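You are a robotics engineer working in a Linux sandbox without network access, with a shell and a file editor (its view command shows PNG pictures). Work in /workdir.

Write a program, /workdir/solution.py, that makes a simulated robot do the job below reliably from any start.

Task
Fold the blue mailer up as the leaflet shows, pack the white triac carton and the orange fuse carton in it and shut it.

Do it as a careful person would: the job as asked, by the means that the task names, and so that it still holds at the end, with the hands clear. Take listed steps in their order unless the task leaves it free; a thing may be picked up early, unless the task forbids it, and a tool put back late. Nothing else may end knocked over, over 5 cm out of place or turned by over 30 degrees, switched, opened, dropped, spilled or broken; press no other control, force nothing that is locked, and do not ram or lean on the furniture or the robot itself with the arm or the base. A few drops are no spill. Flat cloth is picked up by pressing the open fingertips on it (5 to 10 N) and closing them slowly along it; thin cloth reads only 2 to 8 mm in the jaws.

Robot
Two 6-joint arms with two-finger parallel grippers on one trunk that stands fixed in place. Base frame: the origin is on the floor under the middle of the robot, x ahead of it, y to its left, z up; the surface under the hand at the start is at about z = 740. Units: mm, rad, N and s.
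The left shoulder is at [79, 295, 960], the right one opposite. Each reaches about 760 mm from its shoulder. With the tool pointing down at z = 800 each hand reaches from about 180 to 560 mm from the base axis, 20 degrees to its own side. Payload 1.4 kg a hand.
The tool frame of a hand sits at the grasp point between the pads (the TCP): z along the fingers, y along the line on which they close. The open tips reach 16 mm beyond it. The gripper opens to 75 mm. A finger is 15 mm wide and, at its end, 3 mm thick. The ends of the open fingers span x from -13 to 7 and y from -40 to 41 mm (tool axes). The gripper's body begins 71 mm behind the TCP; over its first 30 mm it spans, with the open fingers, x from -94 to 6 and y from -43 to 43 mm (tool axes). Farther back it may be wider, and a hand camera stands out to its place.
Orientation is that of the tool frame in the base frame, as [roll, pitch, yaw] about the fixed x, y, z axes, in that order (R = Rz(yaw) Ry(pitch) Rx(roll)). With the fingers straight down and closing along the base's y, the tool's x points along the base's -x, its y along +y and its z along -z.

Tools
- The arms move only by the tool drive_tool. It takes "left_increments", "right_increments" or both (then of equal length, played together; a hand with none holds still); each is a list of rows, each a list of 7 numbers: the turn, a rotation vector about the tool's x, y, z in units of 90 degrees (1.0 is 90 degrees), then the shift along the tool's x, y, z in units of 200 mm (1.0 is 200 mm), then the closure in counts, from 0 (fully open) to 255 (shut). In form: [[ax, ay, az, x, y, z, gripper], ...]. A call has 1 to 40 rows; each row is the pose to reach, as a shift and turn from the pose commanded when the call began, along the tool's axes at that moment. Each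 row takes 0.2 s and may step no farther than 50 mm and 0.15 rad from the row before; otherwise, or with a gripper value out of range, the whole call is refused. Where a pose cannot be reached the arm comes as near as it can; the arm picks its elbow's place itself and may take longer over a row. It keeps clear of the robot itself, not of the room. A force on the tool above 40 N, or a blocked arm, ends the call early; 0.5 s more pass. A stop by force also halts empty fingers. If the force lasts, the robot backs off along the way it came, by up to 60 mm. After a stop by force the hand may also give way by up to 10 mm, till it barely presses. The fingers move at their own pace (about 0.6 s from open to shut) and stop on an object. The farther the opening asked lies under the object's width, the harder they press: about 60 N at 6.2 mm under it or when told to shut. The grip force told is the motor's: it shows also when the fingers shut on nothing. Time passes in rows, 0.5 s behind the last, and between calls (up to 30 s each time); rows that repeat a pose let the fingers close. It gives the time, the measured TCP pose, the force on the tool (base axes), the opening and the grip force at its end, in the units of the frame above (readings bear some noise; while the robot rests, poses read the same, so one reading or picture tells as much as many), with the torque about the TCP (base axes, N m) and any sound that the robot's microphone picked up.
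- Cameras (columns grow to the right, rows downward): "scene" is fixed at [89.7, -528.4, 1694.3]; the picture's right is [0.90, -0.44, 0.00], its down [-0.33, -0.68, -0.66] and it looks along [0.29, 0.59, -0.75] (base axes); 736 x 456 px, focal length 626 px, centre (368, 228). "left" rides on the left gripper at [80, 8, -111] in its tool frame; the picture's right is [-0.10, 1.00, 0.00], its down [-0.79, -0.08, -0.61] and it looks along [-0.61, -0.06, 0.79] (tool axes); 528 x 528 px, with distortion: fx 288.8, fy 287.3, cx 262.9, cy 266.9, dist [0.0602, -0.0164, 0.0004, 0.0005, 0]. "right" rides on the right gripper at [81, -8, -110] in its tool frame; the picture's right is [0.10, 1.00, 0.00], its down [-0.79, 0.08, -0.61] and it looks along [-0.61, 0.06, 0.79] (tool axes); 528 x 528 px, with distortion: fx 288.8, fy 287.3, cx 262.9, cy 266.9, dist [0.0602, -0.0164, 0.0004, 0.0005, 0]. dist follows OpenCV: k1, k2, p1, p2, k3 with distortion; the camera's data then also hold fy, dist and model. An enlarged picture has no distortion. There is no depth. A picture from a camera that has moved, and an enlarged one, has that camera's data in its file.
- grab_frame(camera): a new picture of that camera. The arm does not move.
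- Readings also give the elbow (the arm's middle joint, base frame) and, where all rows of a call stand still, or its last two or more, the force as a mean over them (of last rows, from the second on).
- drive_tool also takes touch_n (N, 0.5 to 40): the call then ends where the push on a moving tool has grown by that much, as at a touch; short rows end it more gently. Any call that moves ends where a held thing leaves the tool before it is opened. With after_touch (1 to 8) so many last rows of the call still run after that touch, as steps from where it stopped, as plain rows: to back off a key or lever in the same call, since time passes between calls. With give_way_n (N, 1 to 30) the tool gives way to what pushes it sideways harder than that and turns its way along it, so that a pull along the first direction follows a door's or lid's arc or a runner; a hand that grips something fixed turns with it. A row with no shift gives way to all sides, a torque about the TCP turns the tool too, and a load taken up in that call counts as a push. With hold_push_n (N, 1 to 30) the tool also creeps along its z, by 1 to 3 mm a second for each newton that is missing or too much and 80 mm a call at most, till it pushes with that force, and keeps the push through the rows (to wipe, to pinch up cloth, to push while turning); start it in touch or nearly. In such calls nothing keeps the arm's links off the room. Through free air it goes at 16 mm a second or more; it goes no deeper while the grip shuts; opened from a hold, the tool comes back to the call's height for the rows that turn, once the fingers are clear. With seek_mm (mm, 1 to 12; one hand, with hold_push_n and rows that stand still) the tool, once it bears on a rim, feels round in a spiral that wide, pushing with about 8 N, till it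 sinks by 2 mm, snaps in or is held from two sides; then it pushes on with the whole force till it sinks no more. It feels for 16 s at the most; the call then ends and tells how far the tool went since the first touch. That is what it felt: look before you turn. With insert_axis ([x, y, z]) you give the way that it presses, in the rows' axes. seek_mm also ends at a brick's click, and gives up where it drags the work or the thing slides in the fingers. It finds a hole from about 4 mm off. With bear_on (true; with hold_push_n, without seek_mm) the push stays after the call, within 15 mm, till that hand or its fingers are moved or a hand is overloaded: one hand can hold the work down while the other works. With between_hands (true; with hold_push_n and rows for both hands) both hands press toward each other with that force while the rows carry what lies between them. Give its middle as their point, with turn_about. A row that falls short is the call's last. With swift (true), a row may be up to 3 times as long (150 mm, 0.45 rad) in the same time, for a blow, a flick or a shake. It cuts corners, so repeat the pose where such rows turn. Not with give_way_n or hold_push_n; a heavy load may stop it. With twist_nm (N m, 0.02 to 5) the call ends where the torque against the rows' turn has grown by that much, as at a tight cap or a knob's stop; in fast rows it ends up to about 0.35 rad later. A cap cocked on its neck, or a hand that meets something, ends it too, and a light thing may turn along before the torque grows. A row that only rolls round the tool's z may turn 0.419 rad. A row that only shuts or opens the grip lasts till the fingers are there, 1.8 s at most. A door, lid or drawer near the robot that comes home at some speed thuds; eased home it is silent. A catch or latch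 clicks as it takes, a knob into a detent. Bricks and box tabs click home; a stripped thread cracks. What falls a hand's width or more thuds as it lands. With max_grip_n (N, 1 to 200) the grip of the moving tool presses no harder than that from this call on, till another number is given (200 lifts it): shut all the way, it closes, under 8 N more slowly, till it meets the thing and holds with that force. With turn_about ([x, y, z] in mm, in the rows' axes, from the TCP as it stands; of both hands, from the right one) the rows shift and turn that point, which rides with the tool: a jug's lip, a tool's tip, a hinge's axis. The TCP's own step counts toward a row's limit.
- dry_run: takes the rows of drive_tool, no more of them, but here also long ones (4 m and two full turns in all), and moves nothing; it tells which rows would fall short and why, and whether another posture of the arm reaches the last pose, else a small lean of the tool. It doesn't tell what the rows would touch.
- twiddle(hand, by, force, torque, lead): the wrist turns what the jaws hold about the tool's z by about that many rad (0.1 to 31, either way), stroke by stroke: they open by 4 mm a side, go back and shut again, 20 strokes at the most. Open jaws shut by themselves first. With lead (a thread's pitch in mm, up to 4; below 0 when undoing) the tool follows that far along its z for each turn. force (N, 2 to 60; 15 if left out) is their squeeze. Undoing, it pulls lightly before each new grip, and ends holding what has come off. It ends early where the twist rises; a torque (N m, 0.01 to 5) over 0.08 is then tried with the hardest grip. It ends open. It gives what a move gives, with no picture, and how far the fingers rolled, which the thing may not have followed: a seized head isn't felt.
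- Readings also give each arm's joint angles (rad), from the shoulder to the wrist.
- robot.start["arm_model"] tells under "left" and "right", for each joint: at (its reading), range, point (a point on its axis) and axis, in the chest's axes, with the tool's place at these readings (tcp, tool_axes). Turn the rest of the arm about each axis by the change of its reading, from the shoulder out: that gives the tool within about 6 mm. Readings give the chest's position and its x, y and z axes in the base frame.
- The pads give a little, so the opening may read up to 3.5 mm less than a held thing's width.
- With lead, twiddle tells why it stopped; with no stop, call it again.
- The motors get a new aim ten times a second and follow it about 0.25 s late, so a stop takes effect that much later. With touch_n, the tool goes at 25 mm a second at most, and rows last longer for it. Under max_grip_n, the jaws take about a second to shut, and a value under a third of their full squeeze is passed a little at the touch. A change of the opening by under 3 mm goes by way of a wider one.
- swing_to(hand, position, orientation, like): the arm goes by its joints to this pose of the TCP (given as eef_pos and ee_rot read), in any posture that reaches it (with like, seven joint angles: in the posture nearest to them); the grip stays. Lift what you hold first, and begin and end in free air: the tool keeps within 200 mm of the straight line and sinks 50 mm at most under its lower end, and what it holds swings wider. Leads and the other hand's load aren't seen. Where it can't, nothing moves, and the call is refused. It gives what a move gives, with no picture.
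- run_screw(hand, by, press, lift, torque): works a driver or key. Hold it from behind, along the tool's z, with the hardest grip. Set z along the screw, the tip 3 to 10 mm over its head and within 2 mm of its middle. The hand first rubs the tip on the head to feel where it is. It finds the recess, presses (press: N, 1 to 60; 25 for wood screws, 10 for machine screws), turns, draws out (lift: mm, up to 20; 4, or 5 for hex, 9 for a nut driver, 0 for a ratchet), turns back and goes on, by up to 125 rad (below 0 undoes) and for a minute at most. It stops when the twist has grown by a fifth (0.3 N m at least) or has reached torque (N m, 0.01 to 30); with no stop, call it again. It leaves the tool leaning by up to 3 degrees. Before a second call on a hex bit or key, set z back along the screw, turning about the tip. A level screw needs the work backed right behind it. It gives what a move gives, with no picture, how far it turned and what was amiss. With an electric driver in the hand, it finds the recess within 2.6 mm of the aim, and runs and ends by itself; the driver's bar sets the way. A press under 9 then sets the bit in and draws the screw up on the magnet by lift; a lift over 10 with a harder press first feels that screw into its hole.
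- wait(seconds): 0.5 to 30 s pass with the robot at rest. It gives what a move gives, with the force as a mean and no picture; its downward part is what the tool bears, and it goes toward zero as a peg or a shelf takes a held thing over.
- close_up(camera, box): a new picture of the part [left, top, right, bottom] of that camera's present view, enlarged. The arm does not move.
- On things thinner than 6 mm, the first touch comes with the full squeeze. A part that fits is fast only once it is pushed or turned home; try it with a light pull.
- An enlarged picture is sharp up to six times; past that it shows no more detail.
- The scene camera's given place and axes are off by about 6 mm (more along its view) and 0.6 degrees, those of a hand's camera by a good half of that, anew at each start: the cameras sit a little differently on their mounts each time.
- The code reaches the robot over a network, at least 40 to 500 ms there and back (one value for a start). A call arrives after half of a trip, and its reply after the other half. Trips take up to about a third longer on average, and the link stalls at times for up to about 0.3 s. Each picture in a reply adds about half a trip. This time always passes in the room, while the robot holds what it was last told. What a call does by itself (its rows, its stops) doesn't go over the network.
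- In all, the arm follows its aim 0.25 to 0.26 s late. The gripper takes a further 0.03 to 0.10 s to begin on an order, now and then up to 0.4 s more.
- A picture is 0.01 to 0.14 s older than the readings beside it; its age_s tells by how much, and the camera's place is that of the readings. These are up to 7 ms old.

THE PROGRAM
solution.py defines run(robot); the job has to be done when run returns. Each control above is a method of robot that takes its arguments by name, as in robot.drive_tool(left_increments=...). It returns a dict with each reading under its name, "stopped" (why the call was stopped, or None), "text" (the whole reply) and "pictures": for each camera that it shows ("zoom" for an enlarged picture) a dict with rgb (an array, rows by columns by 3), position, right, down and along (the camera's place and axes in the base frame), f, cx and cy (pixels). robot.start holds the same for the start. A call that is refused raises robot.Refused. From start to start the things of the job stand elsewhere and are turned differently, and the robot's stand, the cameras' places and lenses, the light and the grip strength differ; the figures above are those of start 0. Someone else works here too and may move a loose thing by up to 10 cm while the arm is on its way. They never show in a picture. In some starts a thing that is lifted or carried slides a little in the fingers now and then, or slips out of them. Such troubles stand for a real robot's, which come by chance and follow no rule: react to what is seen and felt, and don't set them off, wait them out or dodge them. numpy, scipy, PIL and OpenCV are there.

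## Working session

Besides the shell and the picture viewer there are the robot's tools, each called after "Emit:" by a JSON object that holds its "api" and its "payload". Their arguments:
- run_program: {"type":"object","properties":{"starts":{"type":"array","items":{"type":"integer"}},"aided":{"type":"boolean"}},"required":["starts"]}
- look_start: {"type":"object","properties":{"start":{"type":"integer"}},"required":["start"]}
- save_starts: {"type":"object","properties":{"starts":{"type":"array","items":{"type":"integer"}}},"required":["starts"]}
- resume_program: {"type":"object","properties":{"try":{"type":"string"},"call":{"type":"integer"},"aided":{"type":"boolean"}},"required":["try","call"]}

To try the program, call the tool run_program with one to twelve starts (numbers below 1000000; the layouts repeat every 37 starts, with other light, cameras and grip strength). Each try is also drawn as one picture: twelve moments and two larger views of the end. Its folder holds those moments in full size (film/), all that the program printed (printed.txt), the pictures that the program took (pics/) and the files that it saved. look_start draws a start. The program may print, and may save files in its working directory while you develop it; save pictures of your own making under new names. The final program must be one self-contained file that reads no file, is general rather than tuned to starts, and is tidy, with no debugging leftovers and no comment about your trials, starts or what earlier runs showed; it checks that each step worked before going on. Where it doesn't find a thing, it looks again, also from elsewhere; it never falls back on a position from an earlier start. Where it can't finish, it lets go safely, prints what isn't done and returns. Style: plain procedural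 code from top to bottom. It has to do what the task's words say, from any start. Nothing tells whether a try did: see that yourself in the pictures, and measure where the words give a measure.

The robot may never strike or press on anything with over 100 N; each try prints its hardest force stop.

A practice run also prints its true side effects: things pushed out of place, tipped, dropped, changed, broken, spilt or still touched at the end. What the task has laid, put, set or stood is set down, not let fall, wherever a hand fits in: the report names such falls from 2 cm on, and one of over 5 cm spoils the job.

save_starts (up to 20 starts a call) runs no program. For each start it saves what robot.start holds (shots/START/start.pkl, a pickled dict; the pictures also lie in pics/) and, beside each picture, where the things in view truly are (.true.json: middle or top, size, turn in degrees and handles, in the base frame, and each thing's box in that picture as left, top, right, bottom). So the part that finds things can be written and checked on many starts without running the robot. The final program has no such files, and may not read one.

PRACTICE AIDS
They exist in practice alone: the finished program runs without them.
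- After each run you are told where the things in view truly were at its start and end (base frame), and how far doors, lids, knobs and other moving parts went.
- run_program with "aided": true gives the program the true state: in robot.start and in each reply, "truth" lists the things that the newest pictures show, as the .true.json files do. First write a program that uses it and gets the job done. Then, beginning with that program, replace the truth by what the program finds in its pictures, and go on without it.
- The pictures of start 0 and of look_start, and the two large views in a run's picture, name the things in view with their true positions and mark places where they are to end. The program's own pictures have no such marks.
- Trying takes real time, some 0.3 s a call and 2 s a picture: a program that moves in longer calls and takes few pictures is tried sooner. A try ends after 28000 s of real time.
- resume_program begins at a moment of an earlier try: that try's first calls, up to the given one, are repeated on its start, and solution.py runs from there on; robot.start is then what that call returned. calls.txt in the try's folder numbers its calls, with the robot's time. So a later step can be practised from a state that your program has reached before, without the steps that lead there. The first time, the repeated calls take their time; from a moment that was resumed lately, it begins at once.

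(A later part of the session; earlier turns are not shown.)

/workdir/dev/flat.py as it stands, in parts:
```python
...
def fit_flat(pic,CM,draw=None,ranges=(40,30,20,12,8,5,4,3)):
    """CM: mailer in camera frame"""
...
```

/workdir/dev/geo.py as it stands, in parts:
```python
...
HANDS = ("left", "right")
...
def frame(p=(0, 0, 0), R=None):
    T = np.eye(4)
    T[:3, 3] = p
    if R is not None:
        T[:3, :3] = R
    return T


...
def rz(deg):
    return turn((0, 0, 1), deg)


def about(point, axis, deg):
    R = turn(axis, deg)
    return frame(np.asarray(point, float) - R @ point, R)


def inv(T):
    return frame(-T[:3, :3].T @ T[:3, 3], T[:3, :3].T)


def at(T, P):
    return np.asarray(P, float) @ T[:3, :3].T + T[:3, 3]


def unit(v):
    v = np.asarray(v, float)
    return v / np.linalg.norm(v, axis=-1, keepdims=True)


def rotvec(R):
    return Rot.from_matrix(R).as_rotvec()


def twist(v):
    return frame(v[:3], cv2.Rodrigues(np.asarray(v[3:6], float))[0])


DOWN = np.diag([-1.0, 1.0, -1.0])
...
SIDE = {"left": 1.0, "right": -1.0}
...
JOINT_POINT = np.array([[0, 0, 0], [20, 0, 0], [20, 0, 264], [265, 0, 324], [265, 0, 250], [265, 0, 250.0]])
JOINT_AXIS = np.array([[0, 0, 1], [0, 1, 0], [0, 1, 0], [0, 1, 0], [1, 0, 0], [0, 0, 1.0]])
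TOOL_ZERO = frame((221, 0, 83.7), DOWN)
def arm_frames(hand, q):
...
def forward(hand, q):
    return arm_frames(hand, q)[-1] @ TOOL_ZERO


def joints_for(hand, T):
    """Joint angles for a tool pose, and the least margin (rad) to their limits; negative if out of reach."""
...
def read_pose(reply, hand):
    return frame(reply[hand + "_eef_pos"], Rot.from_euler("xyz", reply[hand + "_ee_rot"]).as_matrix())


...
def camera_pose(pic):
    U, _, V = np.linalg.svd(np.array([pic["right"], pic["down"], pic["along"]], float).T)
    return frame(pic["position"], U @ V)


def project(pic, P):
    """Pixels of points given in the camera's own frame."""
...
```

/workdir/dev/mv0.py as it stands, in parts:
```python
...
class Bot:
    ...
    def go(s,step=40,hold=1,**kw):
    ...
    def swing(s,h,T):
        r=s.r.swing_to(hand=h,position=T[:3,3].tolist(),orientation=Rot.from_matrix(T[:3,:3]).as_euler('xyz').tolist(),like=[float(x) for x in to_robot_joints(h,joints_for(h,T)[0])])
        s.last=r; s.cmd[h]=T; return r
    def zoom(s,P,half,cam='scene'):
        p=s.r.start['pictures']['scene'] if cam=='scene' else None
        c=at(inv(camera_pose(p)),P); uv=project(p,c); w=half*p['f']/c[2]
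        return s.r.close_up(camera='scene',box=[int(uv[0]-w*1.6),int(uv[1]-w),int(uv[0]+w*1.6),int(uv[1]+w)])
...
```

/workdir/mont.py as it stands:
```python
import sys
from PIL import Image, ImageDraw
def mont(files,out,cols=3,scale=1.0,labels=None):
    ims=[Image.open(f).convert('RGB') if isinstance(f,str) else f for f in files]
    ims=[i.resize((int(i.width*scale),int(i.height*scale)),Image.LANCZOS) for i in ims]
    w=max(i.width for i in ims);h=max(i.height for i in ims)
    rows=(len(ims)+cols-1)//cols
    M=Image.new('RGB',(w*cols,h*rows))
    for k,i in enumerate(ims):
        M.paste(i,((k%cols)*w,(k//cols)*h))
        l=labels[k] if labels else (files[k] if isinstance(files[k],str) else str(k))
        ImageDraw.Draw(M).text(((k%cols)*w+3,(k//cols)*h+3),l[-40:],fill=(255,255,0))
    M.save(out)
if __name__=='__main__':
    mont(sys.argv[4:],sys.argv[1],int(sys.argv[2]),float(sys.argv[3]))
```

Emit:
{"api": "run_program", "payload": {"starts": [0,1,8], "aided": true}}

```text
start 0: the program ran to its end; ended at 220 s after 149 calls; force stops 0; side effects: none; picture: runs/004_start0/film.png
truly, at the start (base frame, mm): blue mailer middle [379.0, 131.0, 741.0], turned -107.0 degrees; blue mailer inside top [383.0, 130.0, 743.0], turned -107.0 degrees; orange fuse carton middle [470.0, -114.0, 749.0], turned -42.0 degrees; blue mailer left front ear middle [331.0, 266.0, 741.0], turned to -0.0 degrees (shut 90.0, open 0.0); cartridge fuse middle [369.0, -580.0, 751.0], turned -90.0 degrees; blue mailer front wall middle [296.0, 157.0, 741.0], turned to 0.0 degrees (shut 90.0, open 0.0); cartridge fuse middle [413.0, -580.0, 751.0], turned -90.0 degrees; fuse rest middle [390.0, -580.0, 745.0], turned -90.0 degrees; scrap tray middle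 [335.0, -405.0, 751.0], turned -90.0 degrees; blue mailer left outer wall middle [415.0, 250.0, 741.0], turned to -0.0 degrees (shut 90.0, open 0.0); blue mailer left wall top middle [425.0, 282.0, 741.0], turned to 0.0 degrees (shut 90.0, open 0.0); ring choke middle [365.0, -650.0, 746.0], turned -90.0 degrees; blue mailer left inner wall middle [435.0, 314.0, 741.0], turned to 0.0 degrees (shut 90.0, open 0.0); blue mailer left back ear middle [495.0, 216.0, 741.0], turned to 0.0 degrees (shut 90.0, open 0.0); ring choke middle [425.0, -650.0, 746.0], turned -90.0 degrees; blue mailer back wall middle [462.0, 106.0, 741.0], turned to -0.0 degrees (shut 90.0, open 0.0)
truly, at the end (base frame, mm): blue mailer middle [379.0, 131.0, 741.0], turned -107.0 degrees; white triac carton middle [344.0, -134.0, 749.0], turned 2.0 degrees; blue mailer inside top [383.0, 130.0, 743.0], turned -107.0 degrees; orange fuse carton middle [470.0, -114.0, 749.0], turned -42.0 degrees; scrap tray middle [335.0, -405.0, 751.0], turned -90.0 degrees; cartridge fuse middle [369.0, -580.0, 751.0], turned -90.0 degrees; fuse rest middle [390.0, -580.0, 745.0], turned -90.0 degrees; cartridge fuse middle [413.0, -580.0, 751.0], turned -90.0 degrees; ring choke middle [365.0, -650.0, 746.0], turned -90.0 degrees; blue mailer left front ear middle [331.0, 266.0, 741.0], turned to -0.0 degrees (shut 90.0, open 0.0); red thumb nut middle [503.0, -370.0, 790.0], turned -90.0 degrees; ring choke middle [425.0, -650.0, 746.0], turned -90.0 degrees; triac module middle [365.0, -715.0, 757.0], turned -90.0 degrees; blue mailer left inner wall middle [435.0, 314.0, 741.0], turned to 0.0 degrees (shut 90.0, open 0.0); scorched processor middle [335.0, -225.0, 757.0], turned -90.0 degrees; blue mailer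 left wall top middle [425.0, 282.0, 741.0], turned to 0.0 degrees (shut 90.0, open 0.0)
truly, parts that move: blue mailer left front ear turns from 90 (shut) to 0 (open) degrees: -0 at the start, -0 to -0 on the way, -0 at the end; blue mailer front wall turns from 90 (shut) to 0 (open) degrees: 0 at the start, 0 to 0 on the way, 0 at the end; blue mailer left outer wall turns from 90 (shut) to 0 (open) degrees: -0 at the start, -0 to -0 on the way, -0 at the end; blue mailer left wall top turns from 90 (shut) to 0 (open) degrees: 0 at the start, 0 to 0 on the way, 0 at the end; blue mailer left inner wall turns from 90 (shut) to 0 (open) degrees: 0 at the start, 0 to 0 on the way, 0 at the end; blue mailer left back ear turns from 90 (shut) to 0 (open) degrees: 0 at the start, 0 to 0 on the way, 0 at the end; blue mailer back wall turns from 90 (shut) to 0 (open) degrees: -0 at the start, -0 to -0 on the way, -0 at the end; blue mailer right outer wall turns from 90 (shut) to 0 (open) degrees: -0 at the start, -0 to -0 on the way, -0 at the end

start 1: the program ran to its end; ended at 262 s after 149 calls; force stops 0; side effects: none; picture: runs/004_start1/film.png
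truly, at the start (base frame, mm): blue mailer middle [400.0, 34.0, 741.0], turned -110.0 degrees; white triac carton middle [378.0, -233.0, 749.0], turned -153.0 degrees; blue mailer inside top [404.0, 32.0, 743.0], turned -110.0 degrees; orange fuse carton middle [561.0, -236.0, 749.0], turned -49.0 degrees; scorched processor middle [335.0, -325.0, 757.0], turned -90.0 degrees; blue mailer right inner wall middle [336.0, -146.0, 741.0], turned to 0.0 degrees (shut 90.0, open 0.0); chip stand middle [335.0, -325.0, 747.0], turned -90.0 degrees; blue mailer right wall top middle [347.0, -115.0, 741.0], turned to 0.0 degrees (shut 90.0, open 0.0); blue mailer right outer wall middle [358.0, -83.0, 741.0], turned to -0.0 degrees (shut 90.0, open 0.0); blue mailer right back ear middle [442.0, -103.0, 741.0], turned to 0.0 degrees (shut 90.0, open 0.0); red thumb nut middle [503.0, -370.0, 790.0], turned -90.0 degrees; blue mailer right front ear middle [281.0, -45.0, 741.0], turned to -0.0 degrees (shut 90.0, open 0.0); finned cooler middle [503.0, -420.0, 780.0], turned -90.0 degrees; blue mailer right lid wing middle [528.0, -123.0, 741.0], turned to 0.0 degrees (shut 90.0, open 0.0); mainboard middle [495.0, -420.0, 760.0], turned -90.0 degrees; red thumb nut middle [503.0, -470.0, 790.0], turned -90.0 degrees
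truly, at the end (base frame, mm): blue mailer middle [400.0, 34.0, 741.0], turned -110.0 degrees; white triac carton middle [378.0, -233.0, 749.0], turned -153.0 degrees; blue mailer inside top [404.0, 32.0, 743.0], turned -110.0 degrees; orange fuse carton middle [561.0, -236.0, 749.0], turned -49.0 degrees; scrap tray middle [335.0, -505.0, 751.0], turned -90.0 degrees; scorched processor middle [335.0, -325.0, 757.0], turned -90.0 degrees; chip stand middle [335.0, -325.0, 747.0], turned -90.0 degrees; red thumb nut middle [503.0, -470.0, 790.0], turned -90.0 degrees; finned cooler middle [503.0, -420.0, 780.0], turned -90.0 degrees; red thumb nut middle [503.0, -370.0, 790.0], turned -90.0 degrees; cartridge fuse middle [369.0, -680.0, 751.0], turned -90.0 degrees; processor middle [503.0, -420.0, 764.0], turned -90.0 degrees; mainboard middle [495.0, -420.0, 760.0], turned -90.0 degrees; fuse rest middle [390.0, -680.0, 745.0], turned -90.0 degrees; cartridge fuse middle [413.0, -680.0, 751.0], turned -90.0 degrees; ring choke middle [365.0, -750.0, 746.0], turned -90.0 degrees
truly, parts that move: blue mailer right inner wall turns from 90 (shut) to 0 (open) degrees: 0 at the start, 0 to 0 on the way, 0 at the end; blue mailer right wall top turns from 90 (shut) to 0 (open) degrees: 0 at the start, 0 to 0 on the way, 0 at the end; blue mailer right outer wall turns from 90 (shut) to 0 (open) degrees: -0 at the start, -0 to -0 on the way, -0 at the end; blue mailer right back ear turns from 90 (shut) to 0 (open) degrees: 0 at the start, 0 to 0 on the way, 0 at the end; blue mailer right front ear turns from 90 (shut) to 0 (open) degrees: -0 at the start, -0 to -0 on the way, -0 at the end; blue mailer right lid wing turns from 90 (shut) to 0 (open) degrees: 0 at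 the start, 0 to 0 on the way, 0 at the end; blue mailer left front ear turns from 90 (shut) to 0 (open) degrees: -0 at the start, -0 to -0 on the way, -0 at the end; blue mailer left inner wall turns from 90 (shut) to 0 (open) degrees: 0 at the start, 0 to 0 on the way, 0 at the end

start 8: the program ran to its end; ended at 278 s after 149 calls; force stops 0; side effects: none; picture: runs/004_start8/film.png
truly, at the start (base frame, mm): blue mailer middle [296.0, 40.0, 741.0], turned -97.0 degrees; white triac carton middle [394.0, -252.0, 749.0], turned -95.0 degrees; blue mailer inside top [300.0, 40.0, 743.0], turned -97.0 degrees; orange fuse carton middle [291.0, -244.0, 749.0], turned 77.0 degrees; blue mailer right inner wall middle [273.0, -150.0, 741.0], turned to 0.0 degrees (shut 90.0, open 0.0); blue mailer right wall top middle [277.0, -117.0, 741.0], turned to 0.0 degrees (shut 90.0, open 0.0); blue mailer right outer wall middle [281.0, -83.0, 741.0], turned to -0.0 degrees (shut 90.0, open 0.0); blue mailer right back ear middle [367.0, -84.0, 741.0], turned to 0.0 degrees (shut 90.0, open 0.0); scorched processor middle [285.0, -325.0, 757.0], turned -90.0 degrees; blue mailer right front ear middle [197.0, -63.0, 741.0], turned to -0.0 degrees (shut 90.0, open 0.0); chip stand middle [285.0, -325.0, 747.0], turned -90.0 degrees; blue mailer left inner wall middle [320.0, 230.0, 741.0], turned to 0.0 degrees (shut 90.0, open 0.0); blue mailer right lid wing middle [455.0, -85.0, 741.0], turned to 0.0 degrees (shut 90.0, open 0.0); red thumb nut middle [453.0, -370.0, 790.0], turned -90.0 degrees; blue mailer left wall top middle [316.0, 197.0, 741.0], turned to 0.0 degrees (shut 90.0, open 0.0); blue mailer back wall middle [383.0, 29.0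, 741.0], turned to -0.0 degrees (shut 90.0, open 0.0)
truly, at the end (base frame, mm): blue mailer middle [296.0, 40.0, 741.0], turned -97.0 degrees; white triac carton middle [394.0, -252.0, 749.0], turned -95.0 degrees; blue mailer inside top [300.0, 40.0, 743.0], turned -97.0 degrees; orange fuse carton middle [291.0, -244.0, 749.0], turned 77.0 degrees; scrap tray middle [285.0, -505.0, 751.0], turned -90.0 degrees; scorched processor middle [285.0, -325.0, 757.0], turned -90.0 degrees; red thumb nut middle [453.0, -470.0, 790.0], turned -90.0 degrees; chip stand middle [285.0, -325.0, 747.0], turned -90.0 degrees; finned cooler middle [453.0, -420.0, 780.0], turned -90.0 degrees; red thumb nut middle [453.0, -370.0, 790.0], turned -90.0 degrees; mainboard middle [445.0, -420.0, 760.0], turned -90.0 degrees; cartridge fuse middle [319.0, -680.0, 751.0], turned -90.0 degrees; fuse rest middle [340.0, -680.0, 745.0], turned -90.0 degrees; cartridge fuse middle [363.0, -680.0, 751.0], turned -90.0 degrees; ring choke middle [315.0, -750.0, 746.0], turned -90.0 degrees; ring choke middle [375.0, -750.0, 746.0], turned -90.0 degrees
truly, parts that move: blue mailer right inner wall turns from 90 (shut) to 0 (open) degrees: 0 at the start, 0 to 0 on the way, 0 at the end; blue mailer right wall top turns from 90 (shut) to 0 (open) degrees: 0 at the start, 0 to 0 on the way, 0 at the end; blue mailer right outer wall turns from 90 (shut) to 0 (open) degrees: -0 at the start, -0 to -0 on the way, -0 at the end; blue mailer right back ear turns from 90 (shut) to 0 (open) degrees: 0 at the start, 0 to 0 on the way, 0 at the end; blue mailer right front ear turns from 90 (shut) to 0 (open) degrees: -0 at the start, -0 to -0 on the way, -0 at the end; blue mailer left inner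 wall turns from 90 (shut) to 0 (open) degrees: 0 at the start, 0 to 0 on the way, 0 at the end; blue mailer right lid wing turns from 90 (shut) to 0 (open) degrees: 0 at the start, 0 to 0 on the way, 0 at the end; blue mailer left wall top turns from 90 (shut) to 0 (open) degrees: 0 at the start, 0 to 0 on the way, 0 at the end
STOP None ["left hand out of reach, approached as far as the arm can: row 15 (row 15: the arm would meet the robot's body; short by 14.0 mm and 0.122 rad)"]
STOP None ["right hand out of reach, approached as far as the arm can: row 7 (row 7: the arm would meet the robot's body; short by 11.0 mm and 0.017 rad)"]
STOP None ["right hand out of reach, approached as far as the arm can: row 5 (row 5: the arm would meet the robot's body; short by 7.0 mm and 0.105 rad)"]
STOP None ["right hand out of reach, approached as far as the arm can: row 16 (row 16: the arm would meet the robot's body; short by 6.0 mm and 0.105 rad)"]
```

```bash
ls /workdir/runs
```

```text
002_start0
003_start0
004_start0
004_start1
004_start8
```

```bash
cd /workdir; cat > dev/t3.py <<'EOF'
import sys,pickle; sys.path.insert(0,'dev');sys.path.insert(0,'.')
from flat import *
np.set_printoptions(precision=2,suppress=True,linewidth=180)
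out={}
for st in [0,1,8]:
    M,L=pickle.load(open(f'runs/004_start{st}/log.pkl','rb'));rows=[]
    for h,Tc,r,g in L:
        pic=g['pictures'][h];C=camera_pose(pic);T=read_pose(r,h)
        best=None
        for pt in [2,5,0]:
            q=joints_for(h,T)[0]+np.radians([0,1.5,-1.2,.7,0,0])*pt
            CM,a,b,e,cov=fit_flat(pic,inv(forward(h,q)@inv(T)@C)@M)
            if best is None or a>best[1]: best=(CM,a,b,e,cov)
            if a>0.9*b and a>120: break
        CM,a,b,e,cov=best
        rows.append(dict(h=h,Tc=Tc,T=T,C=C,CM=CM,a=a,b=b,cov=cov,F=r[h+'_ft_force'],Mo=r[h+'_moment'],short='short' in r['text']))
    out[st]=(M,rows); print([(r['a'].item(),r['b'].item()) for r in rows])
pickle.dump(out,open('dev/cal.pkl','wb'))
EOF
time python3 dev/t3.py
```

```text
[(314, 336), (172, 176), (226, 233), (353, 370), (252, 265), (249, 253), (287, 290), (217, 218), (160, 167), (99, 100), (133, 143), (275, 288), (156, 158), (265, 268), (281, 285), (191, 195), (181, 183), (117, 123), (238, 244), (108, 110), (96, 98), (190, 194), (247, 255), (208, 220), (137, 143), (257, 275), (155, 165), (222, 234), (186, 197), (258, 267), (265, 274), (254, 267), (191, 204), (236, 248), (224, 229), (111, 118), (187, 197), (200, 203), (292, 305), (217, 218), (197, 209), (261, 271), (141, 144), (173, 178), (261, 264), (277, 285), (181, 191), (171, 175), (217, 225), (255, 264), (131, 132), (377, 398), (180, 190), (121, 130), (137, 140), (265, 283), (216, 219), (184, 191), (322, 335), (235, 248), (181, 188), (231, 236), (236, 243), (246, 258), (168, 175), (282, 292), (247, 259), (323, 335), (246, 261), (300, 310), (156, 160), (180, 186)]
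[(275, 282), (360, 374), (248, 257), (279, 286), (282, 287), (222, 224), (189, 196), (184, 186), (276, 279), (166, 171), (276, 281), (325, 332), (201, 204), (186, 187), (279, 280), (150, 153), (108, 112), (277, 288), (229, 235), (156, 157), (288, 308), (179, 189), (204, 214), (286, 294), (245, 258), (271, 276), (205, 219), (270, 273), (147, 151), (193, 193), (276, 283), (267, 273), (171, 177), (320, 342), (208, 211), (131, 137), (171, 171), (140, 143), (256, 263), (294, 300), (188, 196), (165, 170), (177, 177), (213, 222), (250, 255), (141, 143), (355, 365), (264, 282), (247, 252), (179, 191), (189, 190), (116, 125), (139, 142), (247, 268), (224, 227), (216, 221), (276, 294), (312, 325), (239, 248), (189, 190), (210, 216), (227, 228), (84, 91), (254, 262), (164, 165), (288, 296), (212, 215), (157, 158), (238, 245), (335, 343), (241, 253), (188, 193)]
[(169, 175), (258, 281), (146, 153), (271, 279), (207, 212), (309, 313), (226, 236), (105, 106), (129, 135), (190, 197), (253, 262), (222, 229), (164, 172), (270, 273), (252, 263), (174, 175), (176, 177), (281, 289), (129, 136), (131, 133), (109, 109), (301, 314), (195, 204), (141, 147), (229, 240), (190, 192), (215, 224), (204, 210), (263, 273), (159, 167), (270, 279), (74, 100), (213, 216), (199, 205), (205, 208), (254, 255), (120, 122), (194, 199), (188, 193), (264, 277), (228, 229), (287, 288), (274, 285), (135, 141), (152, 152), (171, 180), (268, 271), (292, 302), (162, 174), (148, 159), (220, 228), (382, 403), (329, 331), (145, 149), (216, 233), (244, 251), (55, 88), (209, 216), (190, 191), (188, 188), (127, 134), (141, 142), (285, 305), (204, 210), (336, 354), (215, 224), (124, 130), (241, 255), (139, 142), (216, 230), (166, 173), (228, 240)]
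real	0m13.062s
user	0m12.936s
sys	0m0.248s
```

```bash
cd /workdir; cat > dev/t4.py <<'EOF'
import sys,pickle; sys.path.insert(0,'dev');sys.path.insert(0,'.')
from flat import *
np.set_printoptions(precision=2,suppress=True,linewidth=180)
out=pickle.load(open('dev/cal.pkl','rb'))
COM=np.array([[20,0,132],[150,0,324],[265,0,290],[265,0,190.]]);LK=[1,2,3,5];MASS=[1.5,1.0,.5,.9]
def torque(h,q):
    F=arm_frames(h,q);t=np.zeros(6)
    for i in range(6):
        p=at(F[i],JOINT_POINT[i]);a=F[i][:3,:3]@JOINT_AXIS[i]
        for c,l,m in zip(COM,LK,MASS):
            if l>=i: t[i]+=m*9.81*a@np.cross(at(F[l],c)-p,[0,0,-1])/1000
    return t
import collections
allres={}
for st,(M,rows) in out.items():
  for h in HANDS:
    R=[r for r in rows if r['h']==h]
    for k,r in enumerate(R):
        r['q']=joints_for(h,r['T'])[0];r['tau']=torque(h,r['q']);r['dir']=np.sign(r['q']-R[k-1]['q']) if k else np.zeros(6)
        r['dq']=r['q']-R[k-1]['q']
    TC=inv(R[0]['T'])@R[0]['C']
    R=[r for r in R[1:] if r['a']>90]
    def model(v,r):
        q=r['q']+np.radians(v[:6]+v[6:12]*r['tau']+v[12:18]*r['dir']+v[27:33]*np.tanh(r['tau']/0.1))
        return forward(h,q)@TC@twist(np.r_[v[18:21],np.radians(v[21:24])])
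    def res(v,raw=False):
        o=[]
        MM=M@twist([v[24],v[25],0,0,0,np.radians(v[26])])
        for r in R:
            D=inv(model(v,r))@MM@inv(r['CM']) # cam pred -> cam seen
            if raw:
                Tt=MM@inv(r['CM'])@inv(TC@twist(np.r_[v[18:21],np.radians(v[21:24])]));Tm=model(v,r)@inv(TC@twist(np.r_[v[18:21],np.radians(v[21:24])]))
                o.append(np.r_[Tt[:3,3]-Tm[:3,3],np.degrees(rotvec(Tt[:3,:3]@Tm[:3,:3].T)),np.degrees(joints_for(h,Tt)[0]-joints_for(h,Tm)[0])]);continue
            e=np.r_[D[:3,3],rotvec(D[:3,:3])]
            D=inv(TC@inv(TC))@TC@D@inv(TC)
            o.append(np.r_[D[:3,3]/0.7,np.degrees(rotvec(D[:3,:3]))/0.2])
        if raw: return np.array(o)
        return np.r_[np.ravel(o),v[:18]/3,v[18:21]/4,v[21:24]/.6,v[24:27]/[.5,.5,.4],v[27:33]/1]
    s=least_squares(res,np.zeros(33),loss='soft_l1');v=s.x
    print(st,h,'off',v[:6],'\n  k',v[6:12],'\n  dir',v[12:18],'\n  bl',v[27:33],'\n  cam',v[18:24],'M',v[24:27],'\n  rms',res(v,True).std(0))
    allres[st,h]=(R,v,res(v,True))
pickle.dump(allres,open('dev/cal2.pkl','wb'))
print(np.array([r['tau'] for r in R])[:10])
EOF
time python3 dev/t4.py
```

```text
Traceback (most recent call last):
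  File "/workdir/dev/t4.py", line 20, in <module>
    r['dq']=r['q']-R[k-1]['q']
                   ~~~~~~^^^^^
KeyError: 'q'

real	0m0.326s
user	0m0.494s
sys	0m0.032s
```

```bash
cd /workdir; sed -i "s/r\['dq'\]=r\['q'\]-R\[k-1\]\['q'\]/r['dq']=r['q']-R[k-1]['q'] if k else 0/" dev/t4.py; time python3 dev/t4.py
```

```text
0 left off [ 0.32 -0.22 -0.04  1.55  0.54  1.16] 
  k [-0.    0.02  0.07  0.08 -0.24  0.  ] 
  dir [-0.14 -0.02 -0.02 -0.04 -0.03 -0.04] 
  bl [ 0.   -0.02 -0.    0.2   0.11  0.  ] 
  cam [ 3.67  0.45  7.67  0.13  0.19 -0.08] M [-0.04 -6.99  0.27] 
  rms [0.45 0.47 0.41 0.18 0.1  0.14 0.08 0.21 0.33 0.25 0.18 0.12]
0 right off [ 0.33 -0.62  0.05 -0.66 -1.27 -1.28] 
  k [ 0.    0.06  0.08  0.35 -0.22 -0.  ] 
  dir [-0.14 -0.08 -0.04 -0.03 -0.02 -0.07] 
  bl [-0.   -0.07  0.01  0.14  0.19  0.  ] 
  cam [ 0.38  4.39 -3.47  0.07  0.21  0.2 ] M [-0.76  0.15 -0.02] 
  rms [0.49 0.48 0.87 0.15 0.09 0.17 0.11 0.18 0.2  0.21 0.13 0.19]
1 left off [-0.82 -0.81  0.35 -2.79  0.49 -1.92] 
  k [ 0.    0.07 -0.01  0.23 -1.32 -0.  ] 
  dir [-0.1  -0.05 -0.04 -0.05 -0.04 -0.04] 
  bl [-0.   -0.09  0.04  0.16  0.26  0.  ] 
  cam [ 5.38  0.14 -5.18 -0.31  0.06 -0.08] M [ 0.09  8.6  -0.58] 
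  rms [0.53 0.73 1.31 0.23 0.13 0.16 0.13 0.24 0.28 0.22 0.25 0.17]
1 right off [-1.01  0.03  0.05  1.61 -0.64 -1.68] 
  k [-0.    0.01  0.1   0.49 -0.42 -0.  ] 
  dir [-0.14  0.06  0.06  0.05 -0.05 -0.06] 
  bl [0.   0.   0.01 0.13 0.13 0.  ] 
  cam [ 1.51  0.09 -2.09 -0.01 -0.02 -0.02] M [ 4.8  -0.42 -1.01] 
  rms [0.43 0.6  1.1  0.16 0.12 0.16 0.1  0.23 0.22 0.19 0.13 0.22]
8 left off [ 0.58 -0.4  -0.14  0.6   0.03  0.85] 
  k [ 0.    0.07  0.04  0.14 -1.46  0.  ] 
  dir [-0.14  0.03 -0.02  0.02 -0.02 -0.05] 
  bl [ 0.   -0.04 -0.02  0.28  0.18  0.  ] 
  cam [ 0.53 -0.17 -3.32 -0.16  0.08 -0.01] M [-0.15 -0.26  0.18] 
  rms [0.92 0.93 1.53 0.31 0.14 0.2  0.22 0.25 0.34 0.33 0.32 0.31]
8 right off [-0.8  -0.24 -0.19  0.    1.71  3.46] 
  k [-0.    0.06  0.14  0.52  0.25  0.  ] 
  dir [-0.12  0.05 -0.    0.04  0.01 -0.04] 
  bl [-0.   -0.03 -0.02  0.04  0.04  0.  ] 
  cam [-1.89 -2.23 -0.45  0.02  0.1   0.08] M [ 0.02 -0.07 -0.26] 
  rms [0.58 0.72 1.29 0.19 0.12 0.2  0.15 0.24 0.17 0.19 0.16 0.28]
[[ 0.    8.19  4.62  0.29 -0.09  0.  ]
 [ 0.   10.48  5.    0.47  0.2  -0.  ]
 [ 0.    5.86  4.61  0.04  0.16 -0.  ]
 [ 0.    3.07  5.01  0.73 -0.17 -0.  ]
 [ 0.   10.22  4.73 -0.12 -0.13  0.  ]
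 [ 0.    5.51  4.81  0.26 -0.27 -0.  ]
 [ 0.    8.09  4.57  0.1   0.23 -0.  ]
 [ 0.    8.75  5.27  0.43 -0.17  0.  ]
 [ 0.    6.67  4.14 -0.11 -0.24  0.  ]
 [ 0.    3.88  3.92  0.79 -0.15  0.  ]]
real	0m19.860s
user	0m19.988s
sys	0m0.032s
```

```bash
cd /workdir; cat > dev/t5.py <<'EOF'
import sys,pickle; sys.path.insert(0,'dev');sys.path.insert(0,'.')
from flat import *
np.set_printoptions(precision=2,suppress=True,linewidth=180)
out=pickle.load(open('dev/cal.pkl','rb'));A=pickle.load(open('dev/cal2.pkl','rb'))
for i in range(8):
    s=pickle.load(open(f'shots/{i}/start.pkl','rb'));print([(s['pictures'][h]['f'],s['pictures'][h]['cx'],s['pictures'][h]['dist'][0]) for h in HANDS])
def fk(h,q,d):
    # d: 7x6 perturbations before each joint and at the end
    T=frame((60,300*SIDE[h],960))
    for i in range(6):
        T=T@frame(JOINT_POINT[i])@twist(d[i])@frame(-JOINT_POINT[i])@about(JOINT_POINT[i],JOINT_AXIS[i],np.degrees(q[i]))
    return T@TOOL_ZERO
for (st,h),(R,v0,_) in A.items():
    M=out[st][0];TC=inv(R[0]['T'])@R[0]['C']
    def model(v,r):
        d=v[:36].reshape(6,6)*np.r_[1,1,1,[np.pi/180]*3]
        q=r['q']+np.radians(v[42:48]*r['tau']+v[48:54]*r['dir']+v[54:60]*np.tanh(r['tau']/0.1))
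        return fk(h,q,d)@TC@twist(np.r_[v[36:39],np.radians(v[39:42])])
    def res(v,raw=False):
        o=[]
        for r in R:
            D=inv(model(v,r))@M@inv(r['CM']);D=TC@D@inv(TC)
            o.append(np.r_[D[:3,3]/0.5,np.degrees(rotvec(D[:3,:3]))/0.15])
        if raw: return np.array(o)*np.r_[[.5]*3,[.15]*3]
        return np.r_[np.ravel(o),v[:36]/np.tile([3,3,3,1.5,1.5,1.5],6),v[36:42]/[3,3,3,.5,.5,.5],v[42:]/.5]
    s=least_squares(res,np.zeros(60),loss='soft_l1',max_nfev=15);v=s.x
    print(st,h,'\n',v[:42].reshape(7,6),'\n  k',v[42:48],'dir',v[48:54],'bl',v[54:60],'\n  rms',res(v,True).std(0))
EOF
time python3 dev/t5.py
```

```text
[(288.8, 262.9, np.float64(0.0602)), (288.8, 262.9, np.float64(0.0602))]
[(288.8, 262.9, np.float64(0.0602)), (288.8, 262.9, np.float64(0.0602))]
[(288.8, 262.9, np.float64(0.0602)), (288.8, 262.9, np.float64(0.0602))]
[(288.8, 262.9, np.float64(0.0602)), (288.8, 262.9, np.float64(0.0602))]
[(288.8, 262.9, np.float64(0.0602)), (288.8, 262.9, np.float64(0.0602))]
[(288.8, 262.9, np.float64(0.0602)), (288.8, 262.9, np.float64(0.0602))]
[(288.8, 262.9, np.float64(0.0602)), (288.8, 262.9, np.float64(0.0602))]
[(288.8, 262.9, np.float64(0.0602)), (288.8, 262.9, np.float64(0.0602))]
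0 left 
 [[ 7.56 -0.45 -1.41 -0.11 -0.58 -0.08]
 [-0.26  0.08 -1.46 -0.23  0.1  -0.09]
 [ 0.11  0.08  0.18 -0.13 -0.2   0.13]
 [-0.11  0.08  0.45 -0.03  1.02  0.15]
 [-0.49  0.08  0.82  0.29  0.64 -0.13]
 [-0.5   0.07 -2.56  0.28  0.07  0.49]
 [ 2.71  2.24  5.4   0.13  0.56 -0.67]] 
  k [-0.    0.02  0.11  0.1   0.24  0.  ] dir [-0.13 -0.02 -0.02 -0.04 -0.06 -0.03] bl [-0.    0.   -0.04  0.18  0.09  0.  ] 
  rms [0.37 0.41 0.31 0.11 0.1  0.11]
0 right 
 [[-0.24 -0.37  0.33 -0.21 -0.73  0.18]
 [-2.65 -0.34  0.33 -0.1   0.02  0.21]
 [ 0.22 -0.33  0.46  0.04 -0.24  0.08]
 [ 0.76 -0.33  0.13  0.01 -0.3  -0.02]
 [ 0.24 -0.33 -1.66 -0.33 -0.22 -0.09]
 [ 0.23  0.11  3.57 -0.33 -0.06 -1.34]
 [ 0.21  3.31 -1.29  0.18  0.11  0.22]] 
  k [ 0.    0.04  0.09  0.35  0.16 -0.  ] dir [-0.13 -0.04 -0.01 -0.01 -0.05 -0.05] bl [-0.    0.   -0.03  0.16  0.09  0.  ] 
  rms [0.28 0.39 0.32 0.07 0.08 0.09]
1 left 
 [[-11.73   0.11  -0.16   0.06  -1.08  -0.18]
 [  0.12   0.39  -0.11   0.02   0.32  -0.22]
 [  0.35   0.39  -0.21  -0.1   -0.08   0.01]
 [  0.43   0.39  -0.84  -0.14  -1.5    0.01]
 [  0.45   0.39   1.15   0.02  -1.16   0.06]
 [  0.48   0.06   1.65   0.02   0.12  -1.81]
 [  5.15  -0.37  -2.98  -0.19   0.04  -0.01]] 
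  k [ 0.    0.04 -0.01  0.25  0.06 -0.  ] dir [-0.1  -0.02 -0.01 -0.03 -0.08 -0.03] bl [-0.    0.04 -0.01  0.09  0.16  0.  ] 
  rms [0.48 0.29 0.34 0.07 0.09 0.09]
1 right 
 [[ 8.51 -0.97 -0.74 -0.33 -0.93  0.01]
 [-1.64 -0.13 -0.81  0.04  0.24  0.03]
 [-0.13 -0.13  0.45  0.04  0.41 -0.02]
 [ 0.6  -0.13  0.55  0.02  0.98 -0.  ]
 [-0.4  -0.13 -0.43  0.02  0.78 -0.02]
 [-0.39 -0.07  1.11  0.02  0.02 -1.64]
 [ 0.93 -0.1  -1.58  0.01 -0.01  0.08]] 
  k [ 0.    0.03  0.01  0.32  0.05 -0.  ] dir [-0.15 -0.04  0.   -0.01 -0.05 -0.05] bl [-0.    0.03  0.04  0.15  0.12  0.  ] 
  rms [0.27 0.24 0.28 0.07 0.08 0.06]
8 left 
 [[ 1.52  1.43 -0.94  0.09 -1.4   0.16]
 [ 0.73 -0.21 -0.98 -0.1   0.29  0.17]
 [ 0.01 -0.21  0.01  0.14  0.28  0.1 ]
 [ 0.2  -0.21  0.14  0.01  0.38 -0.08]
 [-0.21 -0.21  0.38 -0.46  0.31 -0.05]
 [-0.21  0.28  0.98 -0.46  0.04  0.98]
 [ 1.28 -0.63 -1.98 -0.39  0.08 -0.15]] 
  k [-0.    0.06 -0.03  0.44 -0.07  0.  ] dir [-0.13 -0.02  0.   -0.01 -0.05 -0.02] bl [-0.    0.03  0.03  0.15  0.14  0.  ] 
  rms [0.45 0.43 0.28 0.07 0.1  0.08]
8 right 
 [[ 1.78 -1.33 -0.22 -0.34 -1.18 -0.24]
 [-0.45 -0.24 -0.26  0.09  0.35 -0.18]
 [ 0.06 -0.24 -0.01  0.02  0.16 -0.05]
 [ 0.21 -0.24  0.03 -0.01  0.11 -0.01]
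 [-0.14 -0.24 -0.57  1.32 -0.01 -0.06]
 [-0.14  0.02 -0.25  1.32  0.03  3.46]
 [-2.09 -1.38 -0.73 -0.11  0.1   0.23]] 
  k [-0.    0.04  0.01  0.25  0.4  -0.  ] dir [-0.13 -0.02  0.01  0.01 -0.02 -0.03] bl [-0.    0.07  0.03  0.16  0.09  0.  ] 
  rms [0.32 0.32 0.31 0.09 0.07 0.06]
real	0m40.547s
user	0m48.549s
sys	0m0.040s
```

```bash
cd /workdir; cat dev/geo.py dev/mv0.py > solution.py; cat >> solution.py <<'EOF'
def run(robot):
    b=Bot(robot); L=[]
    park={'left':frame([250,480,980],DOWN),'right':frame([200,-480,880],rz(-60)@DOWN)}
    b.go(**park)
    cam=np.array(robot.start['pictures']['scene']['position'])
    p=np.array([400,100,900.]); v=unit(p-cam)
    # look direction v; tool z across the view
    e1=unit(np.cross(v,[0,0,1])); e2=np.cross(v,e1)
    print(v,e1,e2)
    for name,x,z in [('x',-v,e2),('y',e1,e2),('xb',v,e2),('yb',-e1,e2)]:
        for p in [np.array([400,100,880.]),np.array([400,200,860.]),np.array([450,0,860.])]:
            T=frame(p,np.array([x,np.cross(z,x),z]).T)
            if joints_for('left',T)[1]>0.02: break
        else:
            print('no',name); continue
        b.swing('left',T)
        for g in (0,255):
            r=b.go(gl=g,hold=5)
            T=read_pose(r,'left')
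            L.append((name,g,r,b.zoom(at(T,[-20,0,-70]),110),b.zoom(at(T,[0,0,-10]),45)))
    for g in (0,128,255):
        r=b.go(gl=g,hold=5)
        L.append(('h',g,r,robot.grab_frame(camera='left'),robot.close_up(camera='left',box=[150,130,370,350])))
    pickle.dump(L,open('log.pkl','wb'))
EOF
```

```text
(no output)
```

Emit:
{"api": "run_program", "payload": {"starts": [8]}}

```text
start 8: the program ran to its end; ended at 40 s after 31 calls; force stops 0; side effects: none; picture: runs/005_start8/film.png
truly, at the start (base frame, mm): blue mailer middle [296.0, 40.0, 741.0], turned -97.0 degrees; white triac carton middle [394.0, -252.0, 749.0], turned -95.0 degrees; blue mailer inside top [300.0, 40.0, 743.0], turned -97.0 degrees; orange fuse carton middle [291.0, -244.0, 749.0], turned 77.0 degrees; blue mailer right inner wall middle [273.0, -150.0, 741.0], turned to 0.0 degrees (shut 90.0, open 0.0); blue mailer right wall top middle [277.0, -117.0, 741.0], turned to 0.0 degrees (shut 90.0, open 0.0); blue mailer right outer wall middle [281.0, -83.0, 741.0], turned to -0.0 degrees (shut 90.0, open 0.0); blue mailer right back ear middle [367.0, -84.0, 741.0], turned to 0.0 degrees (shut 90.0, open 0.0); scorched processor middle [285.0, -325.0, 757.0], turned -90.0 degrees; blue mailer right front ear middle [197.0, -63.0, 741.0], turned to -0.0 degrees (shut 90.0, open 0.0); chip stand middle [285.0, -325.0, 747.0], turned -90.0 degrees; blue mailer left inner wall middle [320.0, 230.0, 741.0], turned to 0.0 degrees (shut 90.0, open 0.0); blue mailer right lid wing middle [455.0, -85.0, 741.0], turned to 0.0 degrees (shut 90.0, open 0.0); red thumb nut middle [453.0, -370.0, 790.0], turned -90.0 degrees; blue mailer left wall top middle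 [316.0, 197.0, 741.0], turned to 0.0 degrees (shut 90.0, open 0.0); blue mailer back wall middle [383.0, 29.0, 741.0], turned to -0.0 degrees (shut 90.0, open 0.0)
truly, at the end (base frame, mm): blue mailer middle [296.0, 40.0, 741.0], turned -97.0 degrees; white triac carton middle [394.0, -252.0, 749.0], turned -95.0 degrees; blue mailer inside top [300.0, 40.0, 743.0], turned -97.0 degrees; orange fuse carton middle [291.0, -244.0, 749.0], turned 77.0 degrees; blue mailer left back ear middle [396.0, 144.0, 741.0], turned to 0.0 degrees (shut 90.0, open 0.0); scrap tray middle [285.0, -505.0, 751.0], turned -90.0 degrees; blue mailer back wall middle [383.0, 29.0, 741.0], turned to -0.0 degrees (shut 90.0, open 0.0); blue mailer left lid wing middle [481.0, 122.0, 741.0], turned to 0.0 degrees (shut 90.0, open 0.0); blue mailer left outer wall middle [312.0, 163.0, 741.0], turned to -0.0 degrees (shut 90.0, open 0.0); blue mailer lid middle [468.0, 19.0, 741.0], turned to -0.0 degrees (shut 90.0, open 0.0); blue mailer left wall top middle [316.0, 197.0, 741.0], turned to 0.0 degrees (shut 90.0, open 0.0); blue mailer left inner wall middle [320.0, 230.0, 741.0], turned to 0.0 degrees (shut 90.0, open 0.0); scorched processor middle [285.0, -325.0, 757.0], turned -90.0 degrees; chip stand middle [285.0, -325.0, 747.0], turned -90.0 degrees; blue mailer tuck flap middle [549.0, 9.0, 741.0], turned to -0.0 degrees (shut 90.0, open 0.0); blue mailer left front ear middle [226.0, 165.0, 741.0], turned to -0.0 degrees (shut 90.0, open 0.0)
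truly, parts that move: blue mailer right inner wall turns from 90 (shut) to 0 (open) degrees: 0 at the start, 0 to 0 on the way, 0 at the end; blue mailer right wall top turns from 90 (shut) to 0 (open) degrees: 0 at the start, 0 to 0 on the way, 0 at the end; blue mailer right outer wall turns from 90 (shut) to 0 (open) degrees: -0 at the start, -0 to -0 on the way, -0 at the end; blue mailer right back ear turns from 90 (shut) to 0 (open) degrees: 0 at the start, 0 to 0 on the way, 0 at the end; blue mailer right front ear turns from 90 (shut) to 0 (open) degrees: -0 at the start, -0 to -0 on the way, -0 at the end; blue mailer left inner wall turns from 90 (shut) to 0 (open) degrees: 0 at the start, 0 to 0 on the way, 0 at the end; blue mailer right lid wing turns from 90 (shut) to 0 (open) degrees: 0 at the start, 0 to 0 on the way, 0 at the end; blue mailer left wall top turns from 90 (shut) to 0 (open) degrees: 0 at the start, 0 to 0 on the way, 0 at the end
[ 0.15658134  0.82565967 -0.54200406] [ 0.98248855 -0.18632299  0.        ] [-0.10098782 -0.53251278 -0.84037587]
no y
```

```bash
cd /workdir; python3 mont.py /tmp/m1.png 4 0.66 runs/005_start8/pics/*zoom.png
```

```text
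(no output)
```

View /tmp/m1.png

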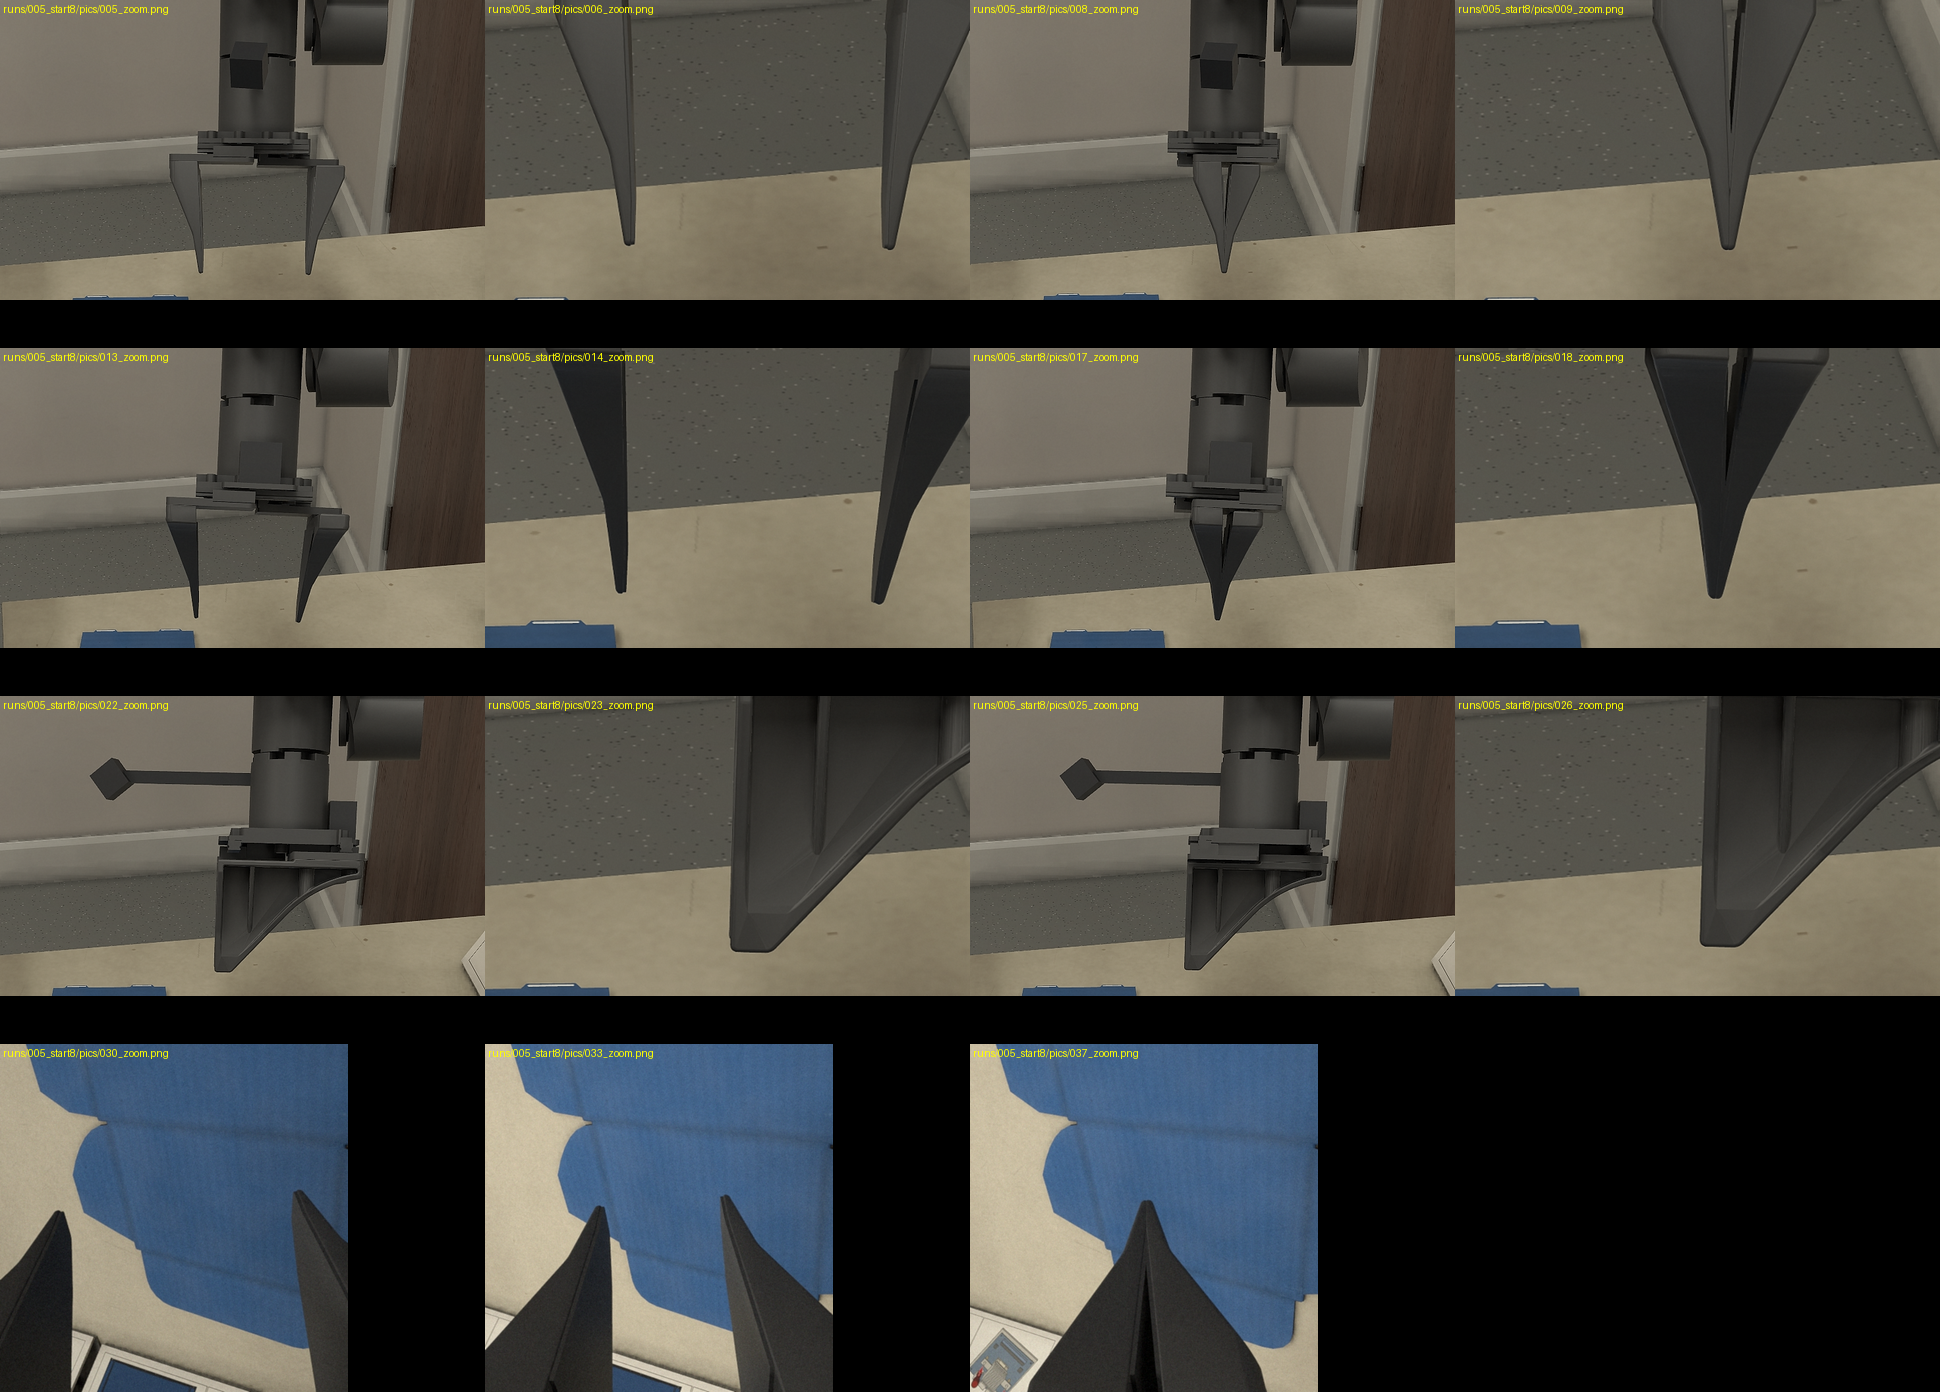

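```bash
cd /workdir; cat > dev/t6.py <<'EOF'
import sys,pickle; sys.path.insert(0,'dev');sys.path.insert(0,'.')
from geo import *
L=pickle.load(open('runs/005_start8/log.pkl','rb'))
outs=[]
for k,ax in [(5,0),(1,1),(0,1)]:
    name,g,r,z1,z2=L[k];T=read_pose(r,'left');S=4
    a=np.arange(-130,130,1/S) if ax==0 else np.arange(-75,75,1/S);z=np.arange(-200,30,1/S)
    A,Z=np.meshgrid(a,z);P=np.zeros(A.shape+(3,));P[...,ax]=A;P[...,2]=Z
    out=np.zeros(A.shape+(3,),np.uint8)
    for zz in (z1,z2):
        p=zz['pictures']['zoom'];uv=project(p,at(inv(camera_pose(p))@T,P)).astype(np.float32)
        im=cv2.remap(p['rgb'],uv[...,0],uv[...,1],cv2.INTER_CUBIC);h,w=p['rgb'].shape[:2]
        m=(uv[...,0]>1)&(uv[...,0]<w-2)&(uv[...,1]>1)&(uv[...,1]<h-2);out[m]=im[m]
    out=np.clip(out*1.7,0,255).astype(np.uint8)
    for x in range(-130,130,10):
        for y in range(-200,30,10): cv2.circle(out,(int((x-a[0])*S),int((y+200)*S)),3 if x==0 or y==0 else 1,(255,0,0),-1)
    outs.append(out)
cv2.imwrite('/tmp/m1.png',np.hstack(outs[:2])[...,::-1])
EOF
python3 dev/t6.py
```

```text
(no output)
```

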